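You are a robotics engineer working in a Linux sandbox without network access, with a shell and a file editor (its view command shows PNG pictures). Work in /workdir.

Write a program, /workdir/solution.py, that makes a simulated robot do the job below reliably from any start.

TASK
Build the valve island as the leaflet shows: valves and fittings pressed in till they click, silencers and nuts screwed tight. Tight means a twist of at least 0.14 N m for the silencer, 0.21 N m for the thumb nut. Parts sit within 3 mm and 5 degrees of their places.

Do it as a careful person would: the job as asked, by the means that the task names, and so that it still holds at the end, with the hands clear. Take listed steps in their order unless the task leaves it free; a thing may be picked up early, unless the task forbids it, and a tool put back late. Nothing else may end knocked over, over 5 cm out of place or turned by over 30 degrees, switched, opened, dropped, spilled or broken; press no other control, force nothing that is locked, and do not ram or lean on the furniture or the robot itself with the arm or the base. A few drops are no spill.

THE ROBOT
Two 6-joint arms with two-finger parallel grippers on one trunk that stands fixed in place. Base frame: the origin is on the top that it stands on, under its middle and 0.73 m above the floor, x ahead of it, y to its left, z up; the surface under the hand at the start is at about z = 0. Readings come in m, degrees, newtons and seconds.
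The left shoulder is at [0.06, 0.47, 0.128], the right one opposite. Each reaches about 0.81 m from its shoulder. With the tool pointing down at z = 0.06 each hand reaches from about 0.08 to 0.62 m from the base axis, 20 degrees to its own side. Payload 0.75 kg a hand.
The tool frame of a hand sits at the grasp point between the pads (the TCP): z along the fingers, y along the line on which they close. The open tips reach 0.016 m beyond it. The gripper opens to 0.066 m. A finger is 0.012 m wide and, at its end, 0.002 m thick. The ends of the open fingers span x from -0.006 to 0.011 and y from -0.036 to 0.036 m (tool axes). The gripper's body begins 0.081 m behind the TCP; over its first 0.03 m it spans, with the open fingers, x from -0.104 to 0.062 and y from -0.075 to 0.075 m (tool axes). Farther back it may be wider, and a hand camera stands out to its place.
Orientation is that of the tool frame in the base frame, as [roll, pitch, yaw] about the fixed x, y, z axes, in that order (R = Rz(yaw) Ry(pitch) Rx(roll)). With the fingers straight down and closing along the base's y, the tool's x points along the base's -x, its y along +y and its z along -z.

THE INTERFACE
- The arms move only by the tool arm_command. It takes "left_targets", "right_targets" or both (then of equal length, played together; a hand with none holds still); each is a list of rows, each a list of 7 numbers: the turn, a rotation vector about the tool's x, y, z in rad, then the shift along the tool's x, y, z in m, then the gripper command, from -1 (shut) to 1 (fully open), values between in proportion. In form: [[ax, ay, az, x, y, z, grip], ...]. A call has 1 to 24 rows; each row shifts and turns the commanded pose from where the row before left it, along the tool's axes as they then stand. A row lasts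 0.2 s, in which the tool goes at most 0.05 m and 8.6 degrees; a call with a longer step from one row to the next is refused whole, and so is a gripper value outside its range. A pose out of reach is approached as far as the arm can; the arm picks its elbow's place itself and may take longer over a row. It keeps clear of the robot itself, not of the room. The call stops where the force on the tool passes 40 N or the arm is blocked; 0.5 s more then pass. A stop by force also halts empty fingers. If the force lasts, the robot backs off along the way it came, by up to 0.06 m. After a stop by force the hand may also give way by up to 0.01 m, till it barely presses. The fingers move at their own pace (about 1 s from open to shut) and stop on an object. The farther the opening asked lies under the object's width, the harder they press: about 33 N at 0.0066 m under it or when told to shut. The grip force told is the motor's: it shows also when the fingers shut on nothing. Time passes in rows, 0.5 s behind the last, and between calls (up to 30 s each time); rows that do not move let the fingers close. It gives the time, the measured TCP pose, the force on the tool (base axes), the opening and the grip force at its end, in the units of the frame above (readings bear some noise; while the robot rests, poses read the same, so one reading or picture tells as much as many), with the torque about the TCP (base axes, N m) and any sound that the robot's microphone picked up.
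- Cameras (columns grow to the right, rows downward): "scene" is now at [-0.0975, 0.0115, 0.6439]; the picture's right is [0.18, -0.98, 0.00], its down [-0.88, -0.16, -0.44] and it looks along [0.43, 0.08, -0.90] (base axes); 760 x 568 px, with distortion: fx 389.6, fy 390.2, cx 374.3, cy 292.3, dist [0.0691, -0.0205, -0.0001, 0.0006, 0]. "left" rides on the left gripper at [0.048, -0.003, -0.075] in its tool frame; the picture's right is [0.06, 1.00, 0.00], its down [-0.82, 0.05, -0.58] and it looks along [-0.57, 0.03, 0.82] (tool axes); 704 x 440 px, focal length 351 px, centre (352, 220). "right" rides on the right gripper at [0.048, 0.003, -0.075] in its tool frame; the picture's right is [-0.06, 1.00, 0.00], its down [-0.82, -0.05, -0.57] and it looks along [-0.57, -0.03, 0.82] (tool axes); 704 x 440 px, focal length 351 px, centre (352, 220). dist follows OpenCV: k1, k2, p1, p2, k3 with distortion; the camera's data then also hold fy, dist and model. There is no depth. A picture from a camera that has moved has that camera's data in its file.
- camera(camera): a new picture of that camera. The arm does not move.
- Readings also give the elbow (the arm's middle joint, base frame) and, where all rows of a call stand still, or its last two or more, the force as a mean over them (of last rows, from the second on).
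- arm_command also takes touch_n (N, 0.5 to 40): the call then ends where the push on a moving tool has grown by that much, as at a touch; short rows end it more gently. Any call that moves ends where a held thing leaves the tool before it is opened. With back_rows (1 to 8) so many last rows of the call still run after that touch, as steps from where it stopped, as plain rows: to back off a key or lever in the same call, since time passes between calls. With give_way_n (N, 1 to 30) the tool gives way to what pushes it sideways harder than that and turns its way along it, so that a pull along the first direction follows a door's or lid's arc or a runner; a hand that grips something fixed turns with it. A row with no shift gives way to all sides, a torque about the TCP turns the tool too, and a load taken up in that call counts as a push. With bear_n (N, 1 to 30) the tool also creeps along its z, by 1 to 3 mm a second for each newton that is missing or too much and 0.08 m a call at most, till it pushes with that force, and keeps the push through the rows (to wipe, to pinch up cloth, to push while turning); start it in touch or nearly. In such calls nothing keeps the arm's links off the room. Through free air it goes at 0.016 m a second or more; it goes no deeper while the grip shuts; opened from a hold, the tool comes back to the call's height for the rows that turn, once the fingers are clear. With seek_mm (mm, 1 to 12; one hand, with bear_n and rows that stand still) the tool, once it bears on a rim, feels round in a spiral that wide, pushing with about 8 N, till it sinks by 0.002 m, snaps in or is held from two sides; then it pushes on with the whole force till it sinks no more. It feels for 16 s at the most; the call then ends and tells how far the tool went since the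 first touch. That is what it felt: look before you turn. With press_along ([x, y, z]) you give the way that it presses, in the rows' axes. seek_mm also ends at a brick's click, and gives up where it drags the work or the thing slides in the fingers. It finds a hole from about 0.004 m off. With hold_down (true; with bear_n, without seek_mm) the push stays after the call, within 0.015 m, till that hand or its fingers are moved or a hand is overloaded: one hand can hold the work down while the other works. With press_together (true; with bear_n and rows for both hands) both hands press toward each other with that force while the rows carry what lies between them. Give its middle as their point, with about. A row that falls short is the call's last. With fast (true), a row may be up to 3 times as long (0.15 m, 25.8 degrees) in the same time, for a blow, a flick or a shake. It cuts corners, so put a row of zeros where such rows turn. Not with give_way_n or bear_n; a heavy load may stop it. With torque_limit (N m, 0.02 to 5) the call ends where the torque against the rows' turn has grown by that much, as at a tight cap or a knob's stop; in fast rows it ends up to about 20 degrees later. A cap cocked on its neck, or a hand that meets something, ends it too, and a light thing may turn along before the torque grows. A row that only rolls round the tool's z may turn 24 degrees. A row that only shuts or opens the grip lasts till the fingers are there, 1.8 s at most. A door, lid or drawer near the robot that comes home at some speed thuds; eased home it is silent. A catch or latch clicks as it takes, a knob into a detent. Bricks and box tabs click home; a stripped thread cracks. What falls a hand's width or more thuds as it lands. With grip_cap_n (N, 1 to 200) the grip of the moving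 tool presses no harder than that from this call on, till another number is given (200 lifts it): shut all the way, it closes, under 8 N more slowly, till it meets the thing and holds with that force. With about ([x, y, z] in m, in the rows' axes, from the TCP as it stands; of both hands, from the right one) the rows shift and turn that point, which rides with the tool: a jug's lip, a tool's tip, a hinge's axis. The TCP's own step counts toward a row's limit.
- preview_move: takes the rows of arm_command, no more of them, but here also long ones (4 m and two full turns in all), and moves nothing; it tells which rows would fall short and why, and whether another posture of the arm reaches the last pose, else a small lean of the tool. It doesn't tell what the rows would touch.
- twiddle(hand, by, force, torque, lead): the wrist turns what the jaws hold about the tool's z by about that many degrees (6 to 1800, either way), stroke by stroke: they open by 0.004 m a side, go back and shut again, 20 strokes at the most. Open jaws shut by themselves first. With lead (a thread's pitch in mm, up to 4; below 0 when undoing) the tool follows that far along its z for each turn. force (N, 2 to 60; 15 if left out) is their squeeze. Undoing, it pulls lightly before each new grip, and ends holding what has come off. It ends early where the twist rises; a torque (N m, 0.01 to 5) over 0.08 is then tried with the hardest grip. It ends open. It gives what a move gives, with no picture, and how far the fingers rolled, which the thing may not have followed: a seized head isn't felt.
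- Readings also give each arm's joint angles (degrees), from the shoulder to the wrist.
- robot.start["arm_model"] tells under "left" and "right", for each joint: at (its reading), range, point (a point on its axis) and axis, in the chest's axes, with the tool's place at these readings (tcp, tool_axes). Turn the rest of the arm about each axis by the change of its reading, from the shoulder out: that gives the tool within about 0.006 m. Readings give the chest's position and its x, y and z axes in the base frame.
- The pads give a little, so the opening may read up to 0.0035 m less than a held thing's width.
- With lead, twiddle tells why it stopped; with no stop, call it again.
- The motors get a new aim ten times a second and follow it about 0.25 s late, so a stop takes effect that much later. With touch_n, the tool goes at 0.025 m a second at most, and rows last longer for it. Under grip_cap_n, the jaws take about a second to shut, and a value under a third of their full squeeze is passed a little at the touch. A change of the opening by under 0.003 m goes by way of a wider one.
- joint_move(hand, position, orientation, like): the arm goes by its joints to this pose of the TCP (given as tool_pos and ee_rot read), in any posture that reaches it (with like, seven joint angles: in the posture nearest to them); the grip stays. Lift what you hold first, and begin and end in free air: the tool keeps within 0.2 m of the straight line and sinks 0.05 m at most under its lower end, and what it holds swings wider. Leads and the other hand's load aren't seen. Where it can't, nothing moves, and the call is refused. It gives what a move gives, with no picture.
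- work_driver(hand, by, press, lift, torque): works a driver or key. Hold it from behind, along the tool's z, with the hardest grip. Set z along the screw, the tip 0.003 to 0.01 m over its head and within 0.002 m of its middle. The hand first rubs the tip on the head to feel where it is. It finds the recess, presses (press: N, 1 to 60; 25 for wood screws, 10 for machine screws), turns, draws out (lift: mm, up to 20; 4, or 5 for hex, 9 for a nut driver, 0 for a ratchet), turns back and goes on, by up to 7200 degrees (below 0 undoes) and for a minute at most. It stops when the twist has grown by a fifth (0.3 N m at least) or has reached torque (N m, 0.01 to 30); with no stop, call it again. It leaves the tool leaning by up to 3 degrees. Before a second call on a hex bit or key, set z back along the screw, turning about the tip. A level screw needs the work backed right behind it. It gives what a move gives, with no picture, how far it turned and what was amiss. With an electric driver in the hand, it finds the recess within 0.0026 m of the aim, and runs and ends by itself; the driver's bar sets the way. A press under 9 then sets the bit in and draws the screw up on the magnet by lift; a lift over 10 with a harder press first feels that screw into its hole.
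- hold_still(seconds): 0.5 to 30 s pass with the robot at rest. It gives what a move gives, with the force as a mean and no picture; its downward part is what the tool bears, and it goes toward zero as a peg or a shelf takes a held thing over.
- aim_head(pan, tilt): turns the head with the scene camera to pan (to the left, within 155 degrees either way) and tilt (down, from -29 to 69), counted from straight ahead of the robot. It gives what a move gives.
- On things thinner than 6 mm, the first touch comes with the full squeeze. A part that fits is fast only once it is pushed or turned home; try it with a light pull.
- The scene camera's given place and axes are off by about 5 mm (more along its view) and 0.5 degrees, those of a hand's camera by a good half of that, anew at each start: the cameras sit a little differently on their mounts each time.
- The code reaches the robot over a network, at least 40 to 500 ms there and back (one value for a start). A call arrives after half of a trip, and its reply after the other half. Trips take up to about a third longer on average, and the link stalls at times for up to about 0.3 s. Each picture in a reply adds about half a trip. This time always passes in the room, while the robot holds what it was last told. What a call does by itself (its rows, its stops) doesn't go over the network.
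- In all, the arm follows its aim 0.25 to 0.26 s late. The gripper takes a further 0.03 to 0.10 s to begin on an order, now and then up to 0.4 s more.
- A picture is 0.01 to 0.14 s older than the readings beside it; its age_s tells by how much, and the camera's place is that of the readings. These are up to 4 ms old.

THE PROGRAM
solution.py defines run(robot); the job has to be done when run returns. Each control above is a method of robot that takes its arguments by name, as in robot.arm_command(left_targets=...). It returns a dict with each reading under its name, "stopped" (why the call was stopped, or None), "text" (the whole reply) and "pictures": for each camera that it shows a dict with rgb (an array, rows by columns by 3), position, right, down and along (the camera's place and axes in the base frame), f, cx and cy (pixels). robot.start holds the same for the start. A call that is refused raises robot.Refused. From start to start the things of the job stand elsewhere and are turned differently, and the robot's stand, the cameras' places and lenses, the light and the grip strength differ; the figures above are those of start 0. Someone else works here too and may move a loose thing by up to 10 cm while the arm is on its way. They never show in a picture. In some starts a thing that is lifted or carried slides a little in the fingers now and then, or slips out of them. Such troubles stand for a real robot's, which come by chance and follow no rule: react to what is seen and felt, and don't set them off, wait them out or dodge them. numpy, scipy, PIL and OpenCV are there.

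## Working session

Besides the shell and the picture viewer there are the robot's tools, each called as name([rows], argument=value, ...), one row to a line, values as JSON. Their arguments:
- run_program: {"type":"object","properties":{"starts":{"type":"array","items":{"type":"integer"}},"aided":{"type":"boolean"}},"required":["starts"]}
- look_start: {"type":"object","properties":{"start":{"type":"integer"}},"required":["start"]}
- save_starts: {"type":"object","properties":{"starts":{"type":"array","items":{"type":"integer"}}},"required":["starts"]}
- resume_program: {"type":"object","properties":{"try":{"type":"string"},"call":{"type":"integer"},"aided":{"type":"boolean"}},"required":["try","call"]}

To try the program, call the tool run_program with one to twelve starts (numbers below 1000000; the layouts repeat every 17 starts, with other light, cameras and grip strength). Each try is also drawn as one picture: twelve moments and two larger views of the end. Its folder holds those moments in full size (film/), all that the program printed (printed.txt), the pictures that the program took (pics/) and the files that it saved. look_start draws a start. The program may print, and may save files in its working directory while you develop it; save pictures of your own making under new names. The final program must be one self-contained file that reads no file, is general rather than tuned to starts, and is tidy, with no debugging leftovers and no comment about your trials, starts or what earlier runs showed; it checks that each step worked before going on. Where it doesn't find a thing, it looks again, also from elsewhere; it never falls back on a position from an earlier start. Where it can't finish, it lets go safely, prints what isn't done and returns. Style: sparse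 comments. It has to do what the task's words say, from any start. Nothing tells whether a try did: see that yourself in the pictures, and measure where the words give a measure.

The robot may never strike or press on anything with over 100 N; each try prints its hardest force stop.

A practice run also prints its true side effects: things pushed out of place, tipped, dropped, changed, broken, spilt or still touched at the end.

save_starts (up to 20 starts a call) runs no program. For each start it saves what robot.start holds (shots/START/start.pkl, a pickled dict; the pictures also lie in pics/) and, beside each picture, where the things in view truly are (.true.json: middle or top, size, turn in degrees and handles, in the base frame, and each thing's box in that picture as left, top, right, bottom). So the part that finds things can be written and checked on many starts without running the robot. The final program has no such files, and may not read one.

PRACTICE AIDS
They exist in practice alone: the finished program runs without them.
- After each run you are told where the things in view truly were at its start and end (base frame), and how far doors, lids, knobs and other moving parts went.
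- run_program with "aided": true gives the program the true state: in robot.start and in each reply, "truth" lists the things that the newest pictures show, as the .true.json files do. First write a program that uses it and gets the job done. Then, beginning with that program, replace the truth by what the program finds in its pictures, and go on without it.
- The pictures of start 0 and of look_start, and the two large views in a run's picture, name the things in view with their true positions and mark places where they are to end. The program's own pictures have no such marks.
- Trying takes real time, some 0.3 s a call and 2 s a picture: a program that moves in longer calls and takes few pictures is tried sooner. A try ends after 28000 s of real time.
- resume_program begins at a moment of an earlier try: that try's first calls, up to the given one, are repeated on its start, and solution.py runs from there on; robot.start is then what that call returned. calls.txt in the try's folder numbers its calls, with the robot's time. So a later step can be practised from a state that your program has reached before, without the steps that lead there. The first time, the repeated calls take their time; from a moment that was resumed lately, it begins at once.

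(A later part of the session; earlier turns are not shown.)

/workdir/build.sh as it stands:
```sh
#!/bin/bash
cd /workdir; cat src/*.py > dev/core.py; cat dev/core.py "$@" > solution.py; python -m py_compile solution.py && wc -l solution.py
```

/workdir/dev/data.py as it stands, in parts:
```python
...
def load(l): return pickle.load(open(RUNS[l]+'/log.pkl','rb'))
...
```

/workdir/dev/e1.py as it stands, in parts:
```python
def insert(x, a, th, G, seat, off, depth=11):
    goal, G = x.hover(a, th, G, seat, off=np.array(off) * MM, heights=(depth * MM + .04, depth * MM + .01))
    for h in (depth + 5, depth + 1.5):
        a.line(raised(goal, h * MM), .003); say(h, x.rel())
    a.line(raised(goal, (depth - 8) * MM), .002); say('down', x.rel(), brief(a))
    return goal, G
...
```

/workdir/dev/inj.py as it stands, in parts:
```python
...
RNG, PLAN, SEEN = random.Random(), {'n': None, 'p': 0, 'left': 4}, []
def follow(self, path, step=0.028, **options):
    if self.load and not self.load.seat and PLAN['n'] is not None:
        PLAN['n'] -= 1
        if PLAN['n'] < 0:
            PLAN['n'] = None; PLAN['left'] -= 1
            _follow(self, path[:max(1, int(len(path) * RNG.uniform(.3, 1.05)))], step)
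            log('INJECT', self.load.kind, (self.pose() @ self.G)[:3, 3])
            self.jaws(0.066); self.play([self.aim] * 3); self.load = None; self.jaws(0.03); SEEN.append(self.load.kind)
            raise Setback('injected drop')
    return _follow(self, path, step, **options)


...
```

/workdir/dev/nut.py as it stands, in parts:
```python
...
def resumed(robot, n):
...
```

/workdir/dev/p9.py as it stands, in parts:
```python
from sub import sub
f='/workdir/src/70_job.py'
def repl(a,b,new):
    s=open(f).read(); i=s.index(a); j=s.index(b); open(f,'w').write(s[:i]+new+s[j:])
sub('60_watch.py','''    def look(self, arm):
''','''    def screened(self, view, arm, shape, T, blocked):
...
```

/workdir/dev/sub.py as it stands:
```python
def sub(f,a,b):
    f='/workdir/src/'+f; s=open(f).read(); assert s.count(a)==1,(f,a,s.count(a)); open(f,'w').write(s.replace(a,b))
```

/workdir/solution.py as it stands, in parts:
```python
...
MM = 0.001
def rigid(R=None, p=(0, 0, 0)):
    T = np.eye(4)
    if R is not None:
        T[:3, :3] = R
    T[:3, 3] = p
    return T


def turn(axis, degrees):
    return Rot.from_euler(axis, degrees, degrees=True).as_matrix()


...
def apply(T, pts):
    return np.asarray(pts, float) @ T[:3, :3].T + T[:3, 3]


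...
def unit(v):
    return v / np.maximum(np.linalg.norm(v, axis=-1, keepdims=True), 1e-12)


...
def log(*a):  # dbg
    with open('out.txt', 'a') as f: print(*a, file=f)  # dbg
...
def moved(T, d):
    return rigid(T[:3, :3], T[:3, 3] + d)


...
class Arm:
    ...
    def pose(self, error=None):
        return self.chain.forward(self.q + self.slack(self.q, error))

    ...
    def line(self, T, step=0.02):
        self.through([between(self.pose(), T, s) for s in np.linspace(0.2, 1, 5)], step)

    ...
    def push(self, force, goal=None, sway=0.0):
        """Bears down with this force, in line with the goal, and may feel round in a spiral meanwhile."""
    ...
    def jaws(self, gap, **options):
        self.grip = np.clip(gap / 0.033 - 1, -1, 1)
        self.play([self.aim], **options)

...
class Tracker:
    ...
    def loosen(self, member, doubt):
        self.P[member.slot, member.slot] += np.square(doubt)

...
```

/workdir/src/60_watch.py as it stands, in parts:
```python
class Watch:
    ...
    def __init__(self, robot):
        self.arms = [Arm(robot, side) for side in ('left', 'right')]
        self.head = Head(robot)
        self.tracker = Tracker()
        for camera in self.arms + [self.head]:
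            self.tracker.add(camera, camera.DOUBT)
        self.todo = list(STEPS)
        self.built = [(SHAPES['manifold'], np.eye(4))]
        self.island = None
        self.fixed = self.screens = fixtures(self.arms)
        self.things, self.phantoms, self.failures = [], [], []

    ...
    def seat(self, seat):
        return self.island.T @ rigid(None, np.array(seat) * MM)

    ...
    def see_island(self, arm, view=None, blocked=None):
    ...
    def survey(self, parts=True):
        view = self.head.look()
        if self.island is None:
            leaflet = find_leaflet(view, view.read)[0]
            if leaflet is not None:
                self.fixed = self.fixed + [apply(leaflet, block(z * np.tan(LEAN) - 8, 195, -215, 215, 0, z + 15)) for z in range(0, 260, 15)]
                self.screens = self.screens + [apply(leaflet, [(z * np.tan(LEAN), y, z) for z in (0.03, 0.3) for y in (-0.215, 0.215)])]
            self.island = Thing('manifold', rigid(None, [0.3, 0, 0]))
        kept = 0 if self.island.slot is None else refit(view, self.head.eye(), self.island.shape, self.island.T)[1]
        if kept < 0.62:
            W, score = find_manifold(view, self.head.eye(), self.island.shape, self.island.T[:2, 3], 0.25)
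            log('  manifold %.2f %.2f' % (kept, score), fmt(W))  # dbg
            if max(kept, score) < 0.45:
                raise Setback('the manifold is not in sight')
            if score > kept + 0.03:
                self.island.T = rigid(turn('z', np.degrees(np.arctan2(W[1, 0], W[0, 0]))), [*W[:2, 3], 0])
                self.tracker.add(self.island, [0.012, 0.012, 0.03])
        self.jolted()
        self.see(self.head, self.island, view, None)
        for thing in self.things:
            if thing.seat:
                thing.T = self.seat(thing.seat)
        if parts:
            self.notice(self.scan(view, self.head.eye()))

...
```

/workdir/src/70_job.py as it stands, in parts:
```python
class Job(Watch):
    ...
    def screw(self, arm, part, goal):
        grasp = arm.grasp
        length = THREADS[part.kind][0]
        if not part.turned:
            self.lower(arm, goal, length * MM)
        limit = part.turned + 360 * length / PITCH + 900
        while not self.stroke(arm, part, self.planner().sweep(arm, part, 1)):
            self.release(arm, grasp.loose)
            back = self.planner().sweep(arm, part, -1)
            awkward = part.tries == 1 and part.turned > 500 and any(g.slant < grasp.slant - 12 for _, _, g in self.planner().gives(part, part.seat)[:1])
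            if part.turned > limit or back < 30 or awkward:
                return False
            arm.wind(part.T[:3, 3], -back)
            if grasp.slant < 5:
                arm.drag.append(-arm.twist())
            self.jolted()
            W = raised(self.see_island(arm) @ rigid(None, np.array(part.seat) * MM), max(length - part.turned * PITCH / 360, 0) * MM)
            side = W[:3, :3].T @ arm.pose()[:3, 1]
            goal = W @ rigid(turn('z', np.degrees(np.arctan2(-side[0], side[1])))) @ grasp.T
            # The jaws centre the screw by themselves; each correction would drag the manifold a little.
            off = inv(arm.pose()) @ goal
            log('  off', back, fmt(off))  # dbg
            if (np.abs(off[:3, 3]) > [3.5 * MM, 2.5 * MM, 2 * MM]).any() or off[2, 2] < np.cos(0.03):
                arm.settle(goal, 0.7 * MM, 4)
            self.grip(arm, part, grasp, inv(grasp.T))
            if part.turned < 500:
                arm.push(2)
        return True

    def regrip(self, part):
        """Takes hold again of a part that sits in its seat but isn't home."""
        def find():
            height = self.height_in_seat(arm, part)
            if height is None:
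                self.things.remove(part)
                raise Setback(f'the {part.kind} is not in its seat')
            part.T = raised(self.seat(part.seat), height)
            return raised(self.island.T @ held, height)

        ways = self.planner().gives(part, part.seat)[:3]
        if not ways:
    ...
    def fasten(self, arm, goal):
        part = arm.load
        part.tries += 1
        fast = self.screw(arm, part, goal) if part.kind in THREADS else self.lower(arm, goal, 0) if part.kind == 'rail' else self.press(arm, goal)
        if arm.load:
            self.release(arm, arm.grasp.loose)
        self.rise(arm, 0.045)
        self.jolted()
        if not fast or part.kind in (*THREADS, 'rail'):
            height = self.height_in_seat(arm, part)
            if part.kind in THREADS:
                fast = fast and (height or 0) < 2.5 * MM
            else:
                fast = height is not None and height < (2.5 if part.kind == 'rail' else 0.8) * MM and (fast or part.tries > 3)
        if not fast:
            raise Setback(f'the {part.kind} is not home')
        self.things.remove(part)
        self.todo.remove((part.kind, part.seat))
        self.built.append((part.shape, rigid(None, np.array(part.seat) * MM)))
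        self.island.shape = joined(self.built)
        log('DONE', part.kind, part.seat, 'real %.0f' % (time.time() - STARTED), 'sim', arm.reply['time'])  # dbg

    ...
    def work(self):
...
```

```bash
cd /workdir && python - <<'E'
import sys; sys.path.insert(0,'dev')
from sub import sub
sub('70_job.py',"""            if part.turned < 500:
                arm.push(2)
        return True
""","""            if part.turned < 500:
                arm.push(2)
            else:
                self.draw_back(arm, part)
        return True

    def draw_back(self, arm, part):
        \"\"\"The strokes make the manifold wander; the held screw leads it back.\"\"\"
        way = apply(self.home, np.array(part.seat) * MM) - self.seat(part.seat)[:3, 3]
        if np.linalg.norm(way) > 0.018:
            arm.line(moved(arm.pose(), unit(way) * 6 * MM), 0.002)
            self.tracker.loosen(self.island, [3 * MM, 3 * MM, 0.03])
            self.see_island(arm)
            log('  drawn', way / MM, (apply(self.home, np.array(part.seat) * MM) - self.seat(part.seat)[:3, 3]) / MM)  # dbg
""")
sub('60_watch.py',"        self.island = None\n","        self.island = self.home = None\n")
sub('70_job.py',"""        part.tries += 1
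        fast =""","""        part.tries += 1
        if self.home is None:
            self.home = self.island.T
        fast =""")
sub('60_watch.py',"""                self.island.T = rigid(turn('z', np.degrees(np.arctan2(W[1, 0], W[0, 0]))), [*W[:2, 3], 0])
""","""                if np.linalg.norm((W - self.island.T)[:2, 3]) > 0.03:
                    self.home = None
                self.island.T = rigid(turn('z', np.degrees(np.arctan2(W[1, 0], W[0, 0]))), [*W[:2, 3], 0])
""")
s=open('dev/inj.py').read()
s=s.replace("self.load = None; self.jaws(0.03); SEEN.append(self.load.kind)","SEEN.append(self.load.kind); self.load = None; self.jaws(0.03)")
open('dev/inj.py','w').write(s)
E
cat > dev/nut4.py <<'E'


def run(robot):
    job = resumed(robot, 10)
    job.home = rigid(None, [0.025, 0.02, 0]) @ job.island.T
    job.work()
E
./build.sh dev/nut.py dev/nut4.py; grep -c draw_back solution.py
```

```text
1890 solution.py
2
```

resume_program(try="024_start81", call=717, aided=true)

```text
start 81: the program ran to its end; ended at 2143 s after 614 calls; force stops 0; side effects: none; picture: runs/033_start81/film.png
truly, at the start (base frame, m): manifold middle [0.258, -0.054, 0.038], turned -86.0 degrees; clamp rail middle [0.223, 0.328, 0.015], turned 84.0 degrees; kick valve middle [0.181, 0.17, 0.03], turned -97.0 degrees; lift valve middle [0.461, 0.172, 0.03], turned 56.0 degrees; belt valve middle [0.42, 0.27, 0.03], turned -7.0 degrees; tape valve middle [0.426, -0.033, 0.03], turned 34.0 degrees; tube fitting middle [0.407, -0.218, 0.016], turned 102.0 degrees; tube fitting middle [0.44, -0.153, 0.016], turned 71.0 degrees; tube fitting middle [0.176, -0.324, 0.016], turned -173.0 degrees; tube fitting middle [0.155, -0.264, 0.016], turned 130.0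 degrees; silencer middle [0.123, -0.308, 0.026], turned 95.0 degrees; silencer middle [0.274, -0.333, 0.026], turned 17.0 degrees; thumb nut middle [0.157, -0.031, 0.014], turned -4.0 degrees; thumb nut middle [0.431, -0.421, 0.014], turned -26.0 degrees; valve rack middle [0.34, 0.23, 0.01], turned -90.0 degrees; leaflet middle [0.616, -0.101, 0.133], turned -95.0 degrees
truly, at the end (base frame, m): manifold middle [0.255, -0.057, 0.038], turned -80.0 degrees; clamp rail middle [0.286, -0.052, 0.065], turned -80.0 degrees; kick valve middle [0.26, -0.007, 0.043], turned -80.0 degrees; lift valve middle [0.266, -0.039, 0.043], turned -80.0 degrees; belt valve middle [0.271, -0.07, 0.042], turned -80.0 degrees; tape valve middle [0.277, -0.102, 0.042], turned -80.0 degrees; tube fitting middle [0.217, -0.047, 0.029], turned -96.0 degrees; tube fitting middle [0.227, -0.11, 0.029], turned -139.0 degrees; tube fitting middle [0.211, -0.016, 0.029], turned -29.0 degrees; tube fitting middle [0.222, -0.079, 0.029], turned -91.0 degrees; silencer middle [0.211, 0.049, 0.041], turned 59.0 degrees; silencer middle [0.248, -0.172, 0.041], turned -140.0 degrees; thumb nut middle [0.271, 0.035, 0.069], turned 45.0 degrees; thumb nut middle [0.3, -0.139, 0.069], turned 6.0 degrees; fittings rack middle [0.34, -0.34, 0.01], turned -90.0 degrees; safety goggles middle [0.6, -0.6, 0.037], turned -78.0 degrees
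```

```bash
cd /workdir; grep -E "DONE|SETBACK|drawn|stroke|  off" runs/033_start81/out.txt | sed -e 's/gap.*forced/f/' | cut -c1-150 | head -90
```

```text
DONE rail (0, 30, 50) real 97 sim 1367.4
  stroke 285 6 3 9 10 f 0 swing 0.0
  off 300 0.8 -1.2 0.0 0.4 -2.0 -1.7
  stroke 585 2 6 4 5 f 0 swing 0.0
  off 300 0.4 -1.0 0.0 0.3 -1.9 -2.2
  drawn [26.76 15.67  0.  ] [27.01 15.91  0.  ]
  stroke 885 -1 4 6 7 f 0 swing 0.0
  off 300 0.4 0.7 -0.0 -5.3 0.5 0.2
  drawn [25.67 15.72  0.  ] [25.39 15.58  0.  ]
  stroke 1185 0 2 5 6 f 0 swing -0.0
  off 300 0.1 0.6 -0.0 -2.7 -1.1 1.6
  drawn [23.36 14.87  0.  ] [22.82 14.46  0.  ]
  stroke 1485 1 1 1 0 f 0 swing -0.0
  off 300 -0.4 0.2 0.0 -6.7 3.3 4.6
  drawn [16.85 12.84  0.  ] [15.84 12.41  0.  ]
  stroke 1785 5 3 3 6 f 0 swing -0.0
  off 300 -0.2 0.1 0.0 -4.7 0.7 1.8
  drawn [14.76 11.82  0.  ] [14.24 11.63  0.  ]
  stroke 2084 5 4 -2 4 3 f 0 swing 0.0
  off 300 -0.2 -0.7 -0.0 -7.4 2.8 3.7
  stroke 2324 2 4 6 7 3 2 4 4 9 13 9 13 14 16 13 16 21 25 23 33 27 36 34 37 29 29 f 45 swing -3.7
SETBACK the manifold is not where it was 
  stroke 2344 39 48 f 65 swing 0.3
DONE nut (88, 30, 55.5) real 809 sim 1756.0
  stroke 300 1 2 1 5 f 0 swing 0.0
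  off 300 1.7 -1.3 0.0 1.5 -1.1 -4.8
  stroke 600 1 3 -3 3 f 0 swing 0.0
  off 300 0.3 0.8 -0.0 1.1 -0.5 -2.8
  drawn [25.3  13.36  0.  ] [25.47 13.37  0.  ]
  stroke 900 -1 6 3 4 f 0 swing 0.0
  off 300 -0.3 -0.3 -0.0 2.6 2.5 2.3
  drawn [25.67 13.36  0.  ] [25.55 13.51  0.  ]
  stroke 1200 6 3 7 4 f 0 swing -0.0
  off 300 0.0 0.3 -0.0 3.3 3.0 -0.4
  drawn [25.85 12.14  0.  ] [25.89 12.2   0.  ]
  stroke 1500 0 4 5 7 f 0 swing -0.0
  off 300 -0.0 -0.2 -0.0 -2.4 8.1 0.1
  drawn [25.93 12.09  0.  ] [25.74 12.02  0.  ]
  stroke 1800 3 2 6 4 f 0 swing 0.0
  off 300 0.4 0.3 -0.0 3.8 1.7 0.3
  drawn [26.17 11.44  0.  ] [25.42 11.01  0.  ]
  stroke 2099 -1 1 5 7 7 11 f 0 swing 0.0
  off 300 -0.1 0.2 0.0 3.3 4.2 -0.2
  drawn [25.69 11.22  0.  ] [25.  10.7  0. ]
  stroke 2224 12 9 13 13 13 15 17 18 20 18 21 17 24 27 27 24 29 27 37 30 28 f 45 swing -0.8
  off 135 0.2 0.5 -0.0 2.6 4.3 -0.3
  drawn [25.47  9.56  0.  ] [25.46  9.84  0.  ]
  stroke 2269 35 39 39 38 30 29 27 f 90 swing 0.4
  off 60 0.9 -0.3 0.0 5.3 8.3 0.3
  drawn [25.65  9.6   0.  ] [25.8  10.07  0.  ]
  stroke 2299 24 26 45 43 f 120 swing 0.2
DONE nut (-88, 30, 55.5) real 1508 sim 2135.7
```

```bash
cd /workdir && python - <<'E'
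import sys; sys.path.insert(0,'dev')
from sub import sub
sub('70_job.py',"np.linalg.norm(way) > 0.018","np.linalg.norm(way) > 0.03")
E
sed -i 's/^RATES = .*/RATES = [.15, .25]/' dev/inj.py; grep -n "SEEN.append" dev/inj.py; ./build.sh dev/inj.py; rm -rf runs/01[0-5]_*/pics
```

```text
15:            self.jaws(0.066); self.play([self.aim] * 3); SEEN.append(self.load.kind); self.load = None; self.jaws(0.03)
1854 solution.py
```

run_program(starts=[120,121,122,123,125,126,127,129,131,133,134,135], aided=true)

```text
start 120: the program ran to its end; ended at 4001 s after 1739 calls; force stops 0; side effects: none; picture: runs/034_start120/film.png
truly, at the start (base frame, m): manifold middle [0.386, -0.006, 0.038], turned -131.0 degrees; clamp rail middle [0.3, 0.409, 0.015], turned 78.0 degrees; kick valve middle [0.095, 0.267, 0.011], turned 9.0 degrees; lift valve middle [0.298, 0.233, 0.03], turned 73.0 degrees; belt valve middle [0.475, 0.217, 0.03], turned -148.0 degrees; tube fitting middle [0.212, -0.05, 0.016], turned -45.0 degrees; tube fitting middle [0.167, 0.025, 0.016], turned 57.0 degrees; tube fitting middle [0.34, -0.359, 0.016], turned -56.0 degrees; tube fitting middle [0.384, -0.414, 0.016], turned -121.0 degrees; silencer middle [0.331, -0.214, 0.026], turned -11.0 degrees; silencer middle [0.488, -0.262, 0.026], turned -116.0 degrees; thumb nut middle [0.477, -0.2, 0.014], turned 4.0 degrees; thumb nut middle [0.232, -0.222, 0.014], turned 6.0 degrees; leaflet middle [0.629, 0.068, 0.133], turned -89.0 degrees; fittings rack middle [0.39, -0.24, 0.01], turned -90.0 degrees; valve rack middle [0.39, 0.33, 0.01], turned -90.0 degrees
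truly, at the end (base frame, m): manifold middle [0.382, -0.001, 0.038], turned -130.0 degrees; clamp rail middle [0.406, -0.022, 0.065], turned 49.0 degrees; kick valve middle [0.424, 0.027, 0.043], turned -130.0 degrees; lift valve middle [0.403, 0.002, 0.043], turned -130.0 degrees; belt valve middle [0.382, -0.022, 0.042], turned -130.0 degrees; tape valve middle [0.362, -0.047, 0.042], turned -130.0 degrees; tube fitting middle [0.323, -0.014, 0.029], turned 20.0 degrees; tube fitting middle [0.386, 0.059, 0.029], turned -104.0 degrees; tube fitting middle [0.365, 0.035, 0.029], turned 59.0 degrees; tube fitting middle [0.344, 0.01, 0.029], turned 4.0 degrees; silencer middle [0.289, -0.069, 0.041], turned -166.0 degrees; silencer middle [0.435, 0.101, 0.041], turned 89.0 degrees; thumb nut middle [0.348, -0.088, 0.069], turned 55.0 degrees; thumb nut middle [0.463, 0.046, 0.069], turned 41.0 degrees; valve rack middle [0.39, 0.33, 0.01], turned -90.0 degrees; fittings rack middle [0.39, -0.24, 0.01], turned -90.0 degrees
The valve island is built.

start 121: the program ran to its end; ended at 2529 s after 1353 calls; force stops 0; side effects: none; picture: runs/034_start121/film.png
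truly, at the start (base frame, m): manifold middle [0.208, -0.078, 0.038], turned 180.0 degrees; clamp rail middle [0.067, 0.19, 0.015], turned -31.0 degrees; kick valve middle [0.282, 0.135, 0.03], turned -17.0 degrees; lift valve middle [0.425, 0.302, 0.03], turned 179.0 degrees; belt valve middle [0.344, 0.072, 0.03], turned -1.0 degrees; tape valve middle [0.218, 0.336, 0.03], turned 64.0 degrees; tube fitting middle [0.276, 0.213, 0.016], turned 75.0 degrees; tube fitting middle [0.239, -0.204, 0.016], turned 157.0 degrees; tube fitting middle [0.447, -0.186, 0.016], turned -7.0 degrees; tube fitting middle [0.243, -0.248, 0.016], turned 161.0 degrees; silencer middle [0.212, 0.085, 0.026], turned 132.0 degrees; silencer middle [0.458, -0.092, 0.026], turned 173.0 degrees; thumb nut middle [0.258, -0.298, 0.014], turned 4.0 degrees; thumb nut middle [0.141, 0.067, 0.014], turned 163.0 degrees; fittings rack middle [0.34, -0.24, 0.01], turned -90.0 degrees; valve rack middle [0.34, 0.33, 0.01], turned -90.0 degrees
truly, at the end (base frame, m): manifold middle [0.208, -0.081, 0.038], turned 179.0 degrees; clamp rail middle [0.207, -0.111, 0.065], turned 179.0 degrees; kick valve middle [0.256, -0.096, 0.042], turned 179.0 degrees; lift valve middle [0.224, -0.096, 0.042], turned 179.0 degrees; belt valve middle [0.192, -0.095, 0.043], turned 179.0 degrees; tape valve middle [0.16, -0.094, 0.043], turned 179.0 degrees; tube fitting middle [0.192, -0.045, 0.029], turned -11.0 degrees; tube fitting middle [0.256, -0.046, 0.029], turned -170.0 degrees; tube fitting middle [0.16, -0.045, 0.029], turned 55.0 degrees; tube fitting middle [0.224, -0.045, 0.029], turned 171.0 degrees; silencer middle [0.096, -0.054, 0.041], turned 17.0 degrees; silencer middle [0.32, -0.056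, 0.041], turned -36.0 degrees; thumb nut middle [0.12, -0.111, 0.069], turned 131.0 degrees; thumb nut middle [0.296, -0.113, 0.069], turned 140.0 degrees; valve rack middle [0.34, 0.33, 0.01], turned -90.0 degrees; safety goggles middle [0.6, -0.5, 0.037], turned -78.0 degrees
The valve island is built.

start 122: the program ran to its end; ended at 2486 s after 665 calls; force stops 0; side effects: none; picture: runs/034_start122/film.png
truly, at the start (base frame, m): manifold middle [0.391, 0.056, 0.038], turned -90.0 degrees; clamp rail middle [0.261, 0.468, 0.015], turned -74.0 degrees; kick valve middle [0.505, 0.356, 0.03], turned 168.0 degrees; lift valve middle [0.242, 0.24, 0.03], turned -37.0 degrees; belt valve middle [0.315, 0.25, 0.03], turned 3.0 degrees; tape valve middle [0.157, 0.308, 0.03], turned -5.0 degrees; tube fitting middle [0.307, -0.273, 0.016], turned 151.0 degrees; tube fitting middle [0.312, -0.155, 0.016], turned 32.0 degrees; tube fitting middle [0.354, -0.328, 0.016], turned 20.0 degrees; tube fitting middle [0.497, -0.279, 0.016], turned 131.0 degrees; silencer middle [0.246, 0.088, 0.026], turned 113.0 degrees; silencer middle [0.292, 0.009, 0.026], turned -112.0 degrees; thumb nut middle [0.186, -0.059, 0.014], turned -151.0 degrees; thumb nut middle [0.229, -0.008, 0.014], turned 90.0 degrees; fittings rack middle [0.39, -0.19, 0.01], turned -90.0 degrees; leaflet middle [0.634, 0.069, 0.133], turned -77.0 degrees
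truly, at the end (base frame, m): manifold middle [0.391, 0.056, 0.038], turned -90.0 degrees; clamp rail middle [0.261, 0.468, 0.015], turned -74.0 degrees; kick valve middle [0.405, 0.103, 0.043], turned -90.0 degrees; lift valve middle [0.405, 0.072, 0.043], turned -90.0 degrees; belt valve middle [0.409, 0.042, 0.054], turned -89.0 degrees; tape valve middle [0.406, 0.009, 0.043], turned -90.0 degrees; tube fitting middle [0.307, -0.273, 0.016], turned 151.0 degrees; tube fitting middle [0.312, -0.155, 0.016], turned 32.0 degrees; tube fitting middle [0.354, -0.328, 0.016], turned 20.0 degrees; tube fitting middle [0.497, -0.279, 0.016], turned 131.0 degrees; silencer middle [0.246, 0.088, 0.026], turned 113.0 degrees; silencer middle [0.292, 0.009, 0.026], turned -112.0 degrees; thumb nut middle [0.186, -0.059, 0.014], turned -151.0 degrees; thumb nut middle [0.229, -0.008, 0.014], turned 90.0 degrees; valve rack middle [0.39, 0.38, 0.01], turned -90.0 degrees
Not done: belt, fitting, fitting, fitting, fitting, silencer, silencer, rail, nut, nut. Last trouble: no belt can be taken.

start 123: the program ran to its end; ended at 1668 s after 730 calls; force stops 0; side effects: none; picture: runs/034_start123/film.png
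truly, at the start (base frame, m): manifold middle [0.409, -0.01, 0.038], turned -114.0 degrees; clamp rail middle [0.156, 0.101, 0.015], turned 19.0 degrees; kick valve middle [0.203, 0.225, 0.03], turned 27.0 degrees; lift valve middle [0.193, 0.327, 0.03], turned -105.0 degrees; belt valve middle [0.501, 0.207, 0.03], turned 142.0 degrees; tape valve middle [0.329, 0.444, 0.03], turned 63.0 degrees; tube fitting middle [0.534, -0.249, 0.016], turned -36.0 degrees; tube fitting middle [0.53, -0.182, 0.016], turned 175.0 degrees; tube fitting middle [0.273, 0.016, 0.016], turned -36.0 degrees; tube fitting middle [0.467, -0.176, 0.016], turned 166.0 degrees; silencer middle [0.197, 0.01, 0.026], turned 171.0 degrees; silencer middle [0.342, -0.424, 0.026], turned -178.0 degrees; thumb nut middle [0.231, -0.118, 0.014], turned -105.0 degrees; thumb nut middle [0.202, -0.26, 0.014], turned -63.0 degrees; fittings rack middle [0.39, -0.29, 0.01], turned -90.0 degrees; valve rack middle [0.39, 0.28, 0.01], turned -90.0 degrees
truly, at the end (base frame, m): manifold middle [0.409, -0.01, 0.038], turned -114.0 degrees; clamp rail middle [0.156, 0.101, 0.015], turned 19.0 degrees; kick valve middle [0.442, 0.028, 0.043], turned -114.0 degrees; lift valve middle [0.428, -0.002, 0.043], turned -114.0 degrees; belt valve middle [0.415, -0.031, 0.043], turned -114.0 degrees; tape valve middle [0.402, -0.06, 0.043], turned -114.0 degrees; tube fitting middle [0.357, -0.039, 0.029], turned -33.0 degrees; tube fitting middle [0.37, -0.01, 0.029], turned 148.0 degrees; tube fitting middle [0.226, 0.009, 0.008], turned -80.0 degrees; tube fitting middle [0.431, -0.132, 0.008], turned -114.0 degrees; silencer middle [0.197, 0.01, 0.026], turned 172.0 degrees; silencer middle [0.342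, -0.424, 0.026], turned -178.0 degrees; thumb nut middle [0.231, -0.118, 0.014], turned -105.0 degrees; thumb nut middle [0.202, -0.26, 0.014], turned -63.0 degrees; valve rack middle [0.39, 0.28, 0.01], turned -90.0 degrees; fittings rack middle [0.39, -0.29, 0.01], turned -90.0 degrees
Not done: fitting, fitting, silencer, silencer, rail, nut, nut. Last trouble: the fitting is not as it was seen.

start 125: the program ran to its end; ended at 2731 s after 1531 calls; force stops 0; side effects: none; picture: runs/034_start125/film.png
truly, at the start (base frame, m): manifold middle [0.356, 0.094, 0.038], turned -9.0 degrees; clamp rail middle [0.1, 0.106, 0.015], turned 79.0 degrees; kick valve middle [0.514, 0.233, 0.03], turned -71.0 degrees; lift valve middle [0.193, 0.415, 0.03], turned 1.0 degrees; belt valve middle [0.187, -0.057, 0.03], turned -74.0 degrees; tape valve middle [0.205, 0.348, 0.03], turned 108.0 degrees; tube fitting middle [0.287, -0.32, 0.016], turned -64.0 degrees; tube fitting middle [0.534, -0.171, 0.016], turned -103.0 degrees; tube fitting middle [0.43, -0.054, 0.016], turned 172.0 degrees; tube fitting middle [0.218, -0.263, 0.016], turned -139.0 degrees; silencer middle [0.182, -0.121, 0.026], turned -139.0 degrees; silencer middle [0.317, -0.057, 0.026], turned -131.0 degrees; thumb nut middle [0.294, -0.123, 0.014], turned 121.0 degrees; thumb nut middle [0.255, -0.052, 0.014], turned 124.0 degrees; fittings rack middle [0.39, -0.29, 0.01], turned -90.0 degrees; valve rack middle [0.39, 0.28, 0.01], turned -90.0 degrees
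truly, at the end (base frame, m): manifold middle [0.361, 0.099, 0.038], turned -9.0 degrees; clamp rail middle [0.366, 0.128, 0.065], turned 171.0 degrees; kick valve middle [0.316, 0.12, 0.042], turned -9.0 degrees; lift valve middle [0.347, 0.115, 0.042], turned -9.0 degrees; belt valve middle [0.379, 0.11, 0.043], turned -9.0 degrees; tape valve middle [0.41, 0.105, 0.043], turned -9.0 degrees; tube fitting middle [0.371, 0.06, 0.029], turned 169.0 degrees; tube fitting middle [0.339, 0.066, 0.03], turned -67.0 degrees; tube fitting middle [0.308, 0.071, 0.029], turned -170.0 degrees; tube fitting middle [0.402, 0.055, 0.029], turned 67.0 degrees; silencer middle [0.246, 0.091, 0.041], turned 9.0 degrees; silencer middle [0.467, 0.055, 0.041], turned 86.0 degrees; thumb nut middle [0.279, 0.143, 0.069], turned 128.0 degrees; thumb nut middle [0.453, 0.115, 0.069], turned -101.0 degrees; fittings rack middle [0.39, -0.29, 0.01], turned -90.0 degrees; valve rack middle [0.39, 0.28, 0.01], turned -90.0 degrees
The valve island is built.

start 126: the program ran to its end; ended at 2914 s after 1332 calls; force stops 0; side effects: none; picture: runs/034_start126/film.png
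truly, at the start (base frame, m): manifold middle [0.209, 0.0, 0.038], turned 21.0 degrees; clamp rail middle [0.181, 0.217, 0.015], turned -106.0 degrees; kick valve middle [0.282, 0.291, 0.03], turned 43.0 degrees; lift valve middle [0.399, 0.397, 0.03], turned 64.0 degrees; belt valve middle [0.386, 0.05, 0.03], turned 2.0 degrees; tape valve middle [0.57, 0.19, 0.03], turned 31.0 degrees; tube fitting middle [0.475, -0.245, 0.016], turned 27.0 degrees; tube fitting middle [0.405, -0.474, 0.016], turned 64.0 degrees; tube fitting middle [0.508, -0.364, 0.016], turned 79.0 degrees; tube fitting middle [0.192, -0.437, 0.016], turned 50.0 degrees; silencer middle [0.19, -0.163, 0.026], turned 19.0 degrees; silencer middle [0.194, -0.344, 0.026], turned 39.0 degrees; thumb nut middle [0.272, -0.168, 0.014], turned -51.0 degrees; thumb nut middle [0.372, -0.197, 0.014], turned 53.0 degrees; valve rack middle [0.39, 0.23, 0.01], turned -90.0 degrees; fittings rack middle [0.39, -0.34, 0.01], turned -90.0 degrees
truly, at the end (base frame, m): manifold middle [0.208, 0.0, 0.038], turned 27.0 degrees; clamp rail middle [0.194, 0.027, 0.065], turned 26.0 degrees; kick valve middle [0.159, -0.009, 0.042], turned 27.0 degrees; lift valve middle [0.188, 0.006, 0.042], turned 27.0 degrees; belt valve middle [0.216, 0.02, 0.043], turned 27.0 degrees; tape valve middle [0.245, 0.034, 0.043], turned 27.0 degrees; tube fitting middle [0.239, -0.025, 0.029], turned -52.0 degrees; tube fitting middle [0.182, -0.054, 0.03], turned -3.0 degrees; tube fitting middle [0.267, -0.011, 0.029], turned -1.0 degrees; tube fitting middle [0.21, -0.039, 0.029], turned -27.0 degrees; silencer middle [0.32, 0.027, 0.041], turned -56.0 degrees; silencer middle [0.12, -0.073, 0.041], turned 126.0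 degrees; thumb nut middle [0.273, 0.067, 0.069], turned -34.0 degrees; thumb nut middle [0.116, -0.012, 0.069], turned -6.0 degrees; fittings rack middle [0.39, -0.34, 0.01], turned -90.0 degrees
The valve island is built.

start 127: the program ran to its end; ended at 1957 s after 555 calls; force stops 0; side effects: isle kick on the floor; picture: runs/034_start127/film.png
truly, at the start (base frame, m): manifold middle [0.317, -0.05, 0.038], turned -85.0 degrees; clamp rail middle [0.24, 0.33, 0.015], turned -75.0 degrees; kick valve middle [0.427, 0.379, 0.03], turned 114.0 degrees; lift valve middle [0.521, 0.013, 0.03], turned -23.0 degrees; belt valve middle [0.49, 0.203, 0.03], turned 139.0 degrees; tape valve middle [0.263, 0.135, 0.03], turned 104.0 degrees; tube fitting middle [0.095, -0.341, 0.016], turned 60.0 degrees; tube fitting middle [0.477, -0.194, 0.016], turned 62.0 degrees; tube fitting middle [0.223, -0.172, 0.016], turned -169.0 degrees; tube fitting middle [0.322, -0.454, 0.016], turned 171.0 degrees; silencer middle [0.226, -0.106, 0.026], turned -174.0 degrees; silencer middle [0.269, -0.279, 0.026], turned 58.0 degrees; thumb nut middle [0.486, -0.076, 0.014], turned -34.0 degrees; thumb nut middle [0.453, -0.142, 0.014], turned 139.0 degrees; fittings rack middle [0.39, -0.34, 0.01], turned -90.0 degrees; valve rack middle [0.39, 0.23, 0.01], turned -90.0 degrees
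truly, at the end (base frame, m): manifold middle [0.317, -0.05, 0.038], turned -85.0 degrees; clamp rail middle [0.24, 0.33, 0.015], turned -75.0 degrees; lift valve middle [0.33, -0.033, 0.043], turned -85.0 degrees; belt valve middle [0.333, -0.064, 0.043], turned -85.0 degrees; tape valve middle [0.335, -0.096, 0.043], turned -85.0 degrees; tube fitting middle [0.095, -0.341, 0.016], turned 60.0 degrees; tube fitting middle [0.477, -0.194, 0.016], turned 62.0 degrees; tube fitting middle [0.223, -0.172, 0.016], turned -169.0 degrees; tube fitting middle [0.322, -0.454, 0.016], turned 171.0 degrees; silencer middle [0.226, -0.106, 0.026], turned -174.0 degrees; silencer middle [0.269, -0.279, 0.026], turned 58.0 degrees; thumb nut middle [0.486, -0.076, 0.014], turned -34.0 degrees; thumb nut middle [0.453, -0.142, 0.014], turned 139.0 degrees; fittings rack middle [0.39, -0.34, 0.01], turned -90.0 degrees; safety goggles middle [0.65, -0.6, 0.037], turned -78.0 degrees; valve rack middle [0.39, 0.23, 0.01], turned -90.0 degrees
Not done: kick, fitting, fitting, fitting, fitting, silencer, silencer, rail, nut, nut. Last trouble: no kick can be taken.

start 129: the program ran to its end; ended at 2373 s after 819 calls; force stops 0; side effects: none; picture: runs/034_start129/film.png
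truly, at the start (base frame, m): manifold middle [0.284, -0.008, 0.038], turned -91.0 degrees; clamp rail middle [0.141, 0.187, 0.015], turned 1.0 degrees; kick valve middle [0.348, 0.433, 0.03], turned 86.0 degrees; lift valve middle [0.415, 0.063, 0.03], turned 151.0 degrees; belt valve middle [0.42, 0.144, 0.011], turned -168.0 degrees; tape valve middle [0.25, 0.318, 0.03], turned -171.0 degrees; tube fitting middle [0.288, -0.347, 0.016], turned -72.0 degrees; tube fitting middle [0.481, -0.291, 0.016], turned -147.0 degrees; tube fitting middle [0.424, -0.408, 0.016], turned 179.0 degrees; tube fitting middle [0.237, -0.25, 0.016], turned 58.0 degrees; silencer middle [0.474, -0.215, 0.026], turned -174.0 degrees; silencer middle [0.509, -0.144, 0.026], turned -46.0 degrees; thumb nut middle [0.178, 0.057, 0.014], turned 75.0 degrees; thumb nut middle [0.379, -0.438, 0.014], turned 39.0 degrees; fittings rack middle [0.39, -0.29, 0.01], turned -90.0 degrees; valve rack middle [0.458, 0.275, 0.01], turned -81.0 degrees
truly, at the end (base frame, m): manifold middle [0.284, -0.008, 0.038], turned -91.0 degrees; clamp rail middle [0.141, 0.187, 0.015], turned 1.0 degrees; kick valve middle [0.298, 0.04, 0.043], turned -91.0 degrees; lift valve middle [0.298, 0.008, 0.043], turned -91.0 degrees; belt valve middle [0.297, -0.024, 0.043], turned -91.0 degrees; tape valve middle [0.297, -0.055, 0.043], turned -91.0 degrees; tube fitting middle [0.248, 0.009, 0.029], turned 77.0 degrees; tube fitting middle [0.248, -0.055, 0.029], turned 15.0 degrees; tube fitting middle [0.248, -0.023, 0.029], turned -78.0 degrees; tube fitting middle [0.258, -0.069, 0.04], turned 162.0 degrees; silencer middle [0.474, -0.215, 0.026], turned -174.0 degrees; silencer middle [0.509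, -0.144, 0.026], turned -46.0 degrees; thumb nut middle [0.178, 0.057, 0.014], turned 75.0 degrees; thumb nut middle [0.379, -0.438, 0.014], turned 39.0 degrees; fittings rack middle [0.39, -0.29, 0.01], turned -90.0 degrees; safety goggles middle [0.65, -0.55, 0.037], turned -78.0 degrees
Not done: fitting, silencer, silencer, rail, nut, nut. Last trouble: no fitting can be taken.

start 131: the program ran to its end; ended at 3618 s after 1123 calls; force stops 2, the hardest at 42 N; side effects: none; picture: runs/034_start131/film.png
truly, at the start (base frame, m): manifold middle [0.214, -0.051, 0.038], turned 102.0 degrees; clamp rail middle [0.397, 0.135, 0.015], turned -172.0 degrees; kick valve middle [0.363, -0.038, 0.03], turned -55.0 degrees; lift valve middle [0.265, 0.216, 0.03], turned 73.0 degrees; belt valve middle [0.179, 0.318, 0.03], turned -161.0 degrees; tape valve middle [0.433, 0.032, 0.03], turned -98.0 degrees; tube fitting middle [0.231, -0.316, 0.016], turned 169.0 degrees; tube fitting middle [0.359, -0.116, 0.016], turned -63.0 degrees; tube fitting middle [0.48, -0.141, 0.016], turned 63.0 degrees; tube fitting middle [0.242, -0.358, 0.016], turned 57.0 degrees; silencer middle [0.309, -0.346, 0.026], turned 97.0 degrees; silencer middle [0.321, -0.24, 0.026], turned 42.0 degrees; thumb nut middle [0.5, -0.378, 0.014], turned 13.0 degrees; thumb nut middle [0.074, -0.328, 0.014], turned -118.0 degrees; fittings rack middle [0.39, -0.29, 0.01], turned -90.0 degrees; valve rack middle [0.39, 0.28, 0.01], turned -90.0 degrees
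truly, at the end (base frame, m): manifold middle [0.206, -0.055, 0.038], turned 104.0 degrees; clamp rail middle [0.175, -0.062, 0.065], turned 104.0 degrees; kick valve middle [0.204, -0.105, 0.043], turned 104.0 degrees; lift valve middle [0.197, -0.073, 0.043], turned 104.0 degrees; belt valve middle [0.189, -0.043, 0.043], turned 104.0 degrees; tape valve middle [0.181, -0.011, 0.043], turned 104.0 degrees; tube fitting middle [0.253, -0.092, 0.029], turned 113.0 degrees; tube fitting middle [0.245, -0.061, 0.029], turned -91.0 degrees; tube fitting middle [0.237, -0.03, 0.029], turned 18.0 degrees; tube fitting middle [0.229, 0.001, 0.029], turned 43.0 degrees; silencer middle [0.259, -0.157, 0.041], turned -78.0 degrees; silencer middle [0.204, 0.06, 0.041], turned -97.0 degrees; thumb nut middle [0.5, -0.378, 0.014], turned 13.0 degrees; thumb nut middle [0.074, -0.328, 0.014], turned -118.0 degrees; fittings rack middle [0.39, -0.29, 0.01], turned -90.0 degrees; valve rack middle [0.39, 0.28, 0.01], turned -90.0 degrees
Not done: rail, nut, nut. Last trouble: no rail can be taken.

start 133: the program ran to its end; ended at 2036 s after 1169 calls; force stops 0; side effects: none; picture: runs/034_start133/film.png
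truly, at the start (base frame, m): manifold middle [0.225, -0.02, 0.038], turned 2.0 degrees; clamp rail middle [0.3, 0.316, 0.015], turned -104.0 degrees; kick valve middle [0.15, 0.283, 0.03], turned 23.0 degrees; lift valve middle [0.449, 0.078, 0.03], turned 143.0 degrees; belt valve middle [0.153, 0.128, 0.03], turned -14.0 degrees; tube fitting middle [0.297, -0.367, 0.016], turned -108.0 degrees; tube fitting middle [0.498, -0.389, 0.016], turned 95.0 degrees; tube fitting middle [0.275, -0.298, 0.016], turned -12.0 degrees; tube fitting middle [0.097, -0.229, 0.016], turned -81.0 degrees; silencer middle [0.475, -0.23, 0.012], turned 112.0 degrees; silencer middle [0.292, -0.223, 0.026], turned 146.0 degrees; thumb nut middle [0.424, -0.16, 0.014], turned -169.0 degrees; thumb nut middle [0.326, -0.51, 0.014], turned -133.0 degrees; valve rack middle [0.39, 0.23, 0.01], turned -90.0 degrees; fittings rack middle [0.39, -0.34, 0.01], turned -90.0 degrees; leaflet middle [0.66, -0.121, 0.133], turned -93.0 degrees
truly, at the end (base frame, m): manifold middle [0.222, -0.027, 0.038], turned 0.0 degrees; clamp rail middle [0.222, 0.004, 0.065], turned 0.0 degrees; kick valve middle [0.174, -0.013, 0.042], turned 0.0 degrees; lift valve middle [0.206, -0.013, 0.042], turned 0.0 degrees; belt valve middle [0.238, -0.013, 0.043], turned 0.0 degrees; tape valve middle [0.27, -0.013, 0.043], turned 0.0 degrees; tube fitting middle [0.238, -0.063, 0.029], turned 128.0 degrees; tube fitting middle [0.27, -0.063, 0.029], turned 17.0 degrees; tube fitting middle [0.174, -0.063, 0.029], turned 141.0 degrees; tube fitting middle [0.206, -0.063, 0.029], turned 114.0 degrees; silencer middle [0.11, -0.053, 0.041], turned 67.0 degrees; silencer middle [0.334, -0.053, 0.041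], turned -59.0 degrees; thumb nut middle [0.134, 0.004, 0.069], turned -136.0 degrees; thumb nut middle [0.31, 0.004, 0.069], turned 34.0 degrees; fittings rack middle [0.39, -0.34, 0.01], turned -90.0 degrees; safety goggles middle [0.65, -0.6, 0.037], turned -78.0 degrees
The valve island is built.

start 134: the program ran to its end; ended at 2625 s after 1212 calls; force stops 0; side effects: none; picture: runs/034_start134/film.png
truly, at the start (base frame, m): manifold middle [0.323, 0.105, 0.038], turned -95.0 degrees; clamp rail middle [0.036, 0.257, 0.015], turned -8.0 degrees; kick valve middle [0.221, 0.181, 0.03], turned -178.0 degrees; lift valve middle [0.203, 0.402, 0.03], turned -41.0 degrees; belt valve middle [0.458, 0.197, 0.03], turned 124.0 degrees; tape valve middle [0.437, 0.096, 0.03], turned 117.0 degrees; tube fitting middle [0.466, -0.294, 0.016], turned 64.0 degrees; tube fitting middle [0.193, 0.093, 0.016], turned 150.0 degrees; tube fitting middle [0.266, -0.145, 0.016], turned -15.0 degrees; tube fitting middle [0.34, -0.309, 0.016], turned 108.0 degrees; silencer middle [0.308, -0.147, 0.026], turned -46.0 degrees; silencer middle [0.462, -0.118, 0.026], turned 107.0 degrees; thumb nut middle [0.206, -0.053, 0.014], turned 13.0 degrees; thumb nut middle [0.534, -0.129, 0.014], turned -29.0 degrees; fittings rack middle [0.39, -0.19, 0.01], turned -90.0 degrees; leaflet middle [0.62, 0.154, 0.133], turned -91.0 degrees
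truly, at the end (base frame, m): manifold middle [0.313, 0.101, 0.038], turned -97.0 degrees; clamp rail middle [0.344, 0.098, 0.065], turned -97.0 degrees; kick valve middle [0.333, 0.147, 0.043], turned -97.0 degrees; lift valve middle [0.329, 0.116, 0.043], turned -97.0 degrees; belt valve middle [0.325, 0.084, 0.043], turned -97.0 degrees; tape valve middle [0.321, 0.052, 0.043], turned -97.0 degrees; tube fitting middle [0.28, 0.122, 0.029], turned 31.0 degrees; tube fitting middle [0.272, 0.058, 0.029], turned 39.0 degrees; tube fitting middle [0.283, 0.153, 0.029], turned -18.0 degrees; tube fitting middle [0.276, 0.09, 0.029], turned -121.0 degrees; silencer middle [0.274, -0.007, 0.041], turned 149.0 degrees; silencer middle [0.301, 0.216, 0.041], turned 24.0 degrees; thumb nut middle [0.355, 0.185, 0.077], turned 174.0 degrees; thumb nut middle [0.334, 0.01, 0.069], turned -55.0 degrees; valve rack middle [0.39, 0.38, 0.01], turned -90.0 degrees
Not done: nut. Last trouble: the nut is not as it was seen.

start 135: the program ran to its end; ended at 1557 s after 735 calls; force stops 0; side effects: none; picture: runs/034_start135/film.png
truly, at the start (base frame, m): manifold middle [0.358, 0.049, 0.038], turned -180.0 degrees; clamp rail middle [0.163, 0.328, 0.015], turned 76.0 degrees; kick valve middle [0.329, 0.413, 0.03], turned -162.0 degrees; lift valve middle [0.259, 0.214, 0.03], turned 162.0 degrees; belt valve middle [0.517, 0.255, 0.011], turned -177.0 degrees; tape valve middle [0.416, 0.404, 0.03], turned -6.0 degrees; tube fitting middle [0.28, -0.267, 0.016], turned 62.0 degrees; tube fitting middle [0.307, -0.197, 0.016], turned -146.0 degrees; tube fitting middle [0.341, -0.131, 0.016], turned -135.0 degrees; tube fitting middle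 [0.26, -0.398, 0.016], turned 62.0 degrees; silencer middle [0.377, -0.257, 0.026], turned 147.0 degrees; silencer middle [0.174, -0.29, 0.026], turned 120.0 degrees; thumb nut middle [0.278, -0.136, 0.014], turned 1.0 degrees; thumb nut middle [0.387, -0.094, 0.014], turned 70.0 degrees; valve rack middle [0.44, 0.23, 0.01], turned -84.0 degrees; leaflet middle [0.644, 0.031, 0.133], turned -89.0 degrees
truly, at the end (base frame, m): manifold middle [0.358, 0.049, 0.038], turned -180.0 degrees; clamp rail middle [0.163, 0.328, 0.015], turned 76.0 degrees; kick valve middle [0.316, 0.209, 0.03], turned 121.0 degrees; lift valve middle [0.348, 0.041, 0.035], turned 177.0 degrees; belt valve middle [0.118, 0.009, 0.034], turned 0.0 degrees; tape valve middle [0.31, 0.035, 0.043], turned -180.0 degrees; tube fitting middle [0.28, -0.267, 0.016], turned 62.0 degrees; tube fitting middle [0.307, -0.197, 0.016], turned -146.0 degrees; tube fitting middle [0.341, -0.131, 0.016], turned -135.0 degrees; tube fitting middle [0.26, -0.398, 0.016], turned 62.0 degrees; silencer middle [0.377, -0.257, 0.026], turned 147.0 degrees; silencer middle [0.174, -0.29, 0.026], turned 120.0 degrees; thumb nut middle [0.278, -0.136, 0.014], turned 1.0 degrees; thumb nut middle [0.387, -0.094, 0.014], turned 70.0 degrees; fittings rack middle [0.449, -0.321, 0.01], turned -79.0 degrees; safety goggles middle [0.65, -0.55, 0.037], turned -78.0 degrees
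Not done: kick, lift, belt, fitting, fitting, fitting, fitting, silencer, silencer, rail, nut, nut. Last trouble: the kick is not as it was seen.
```

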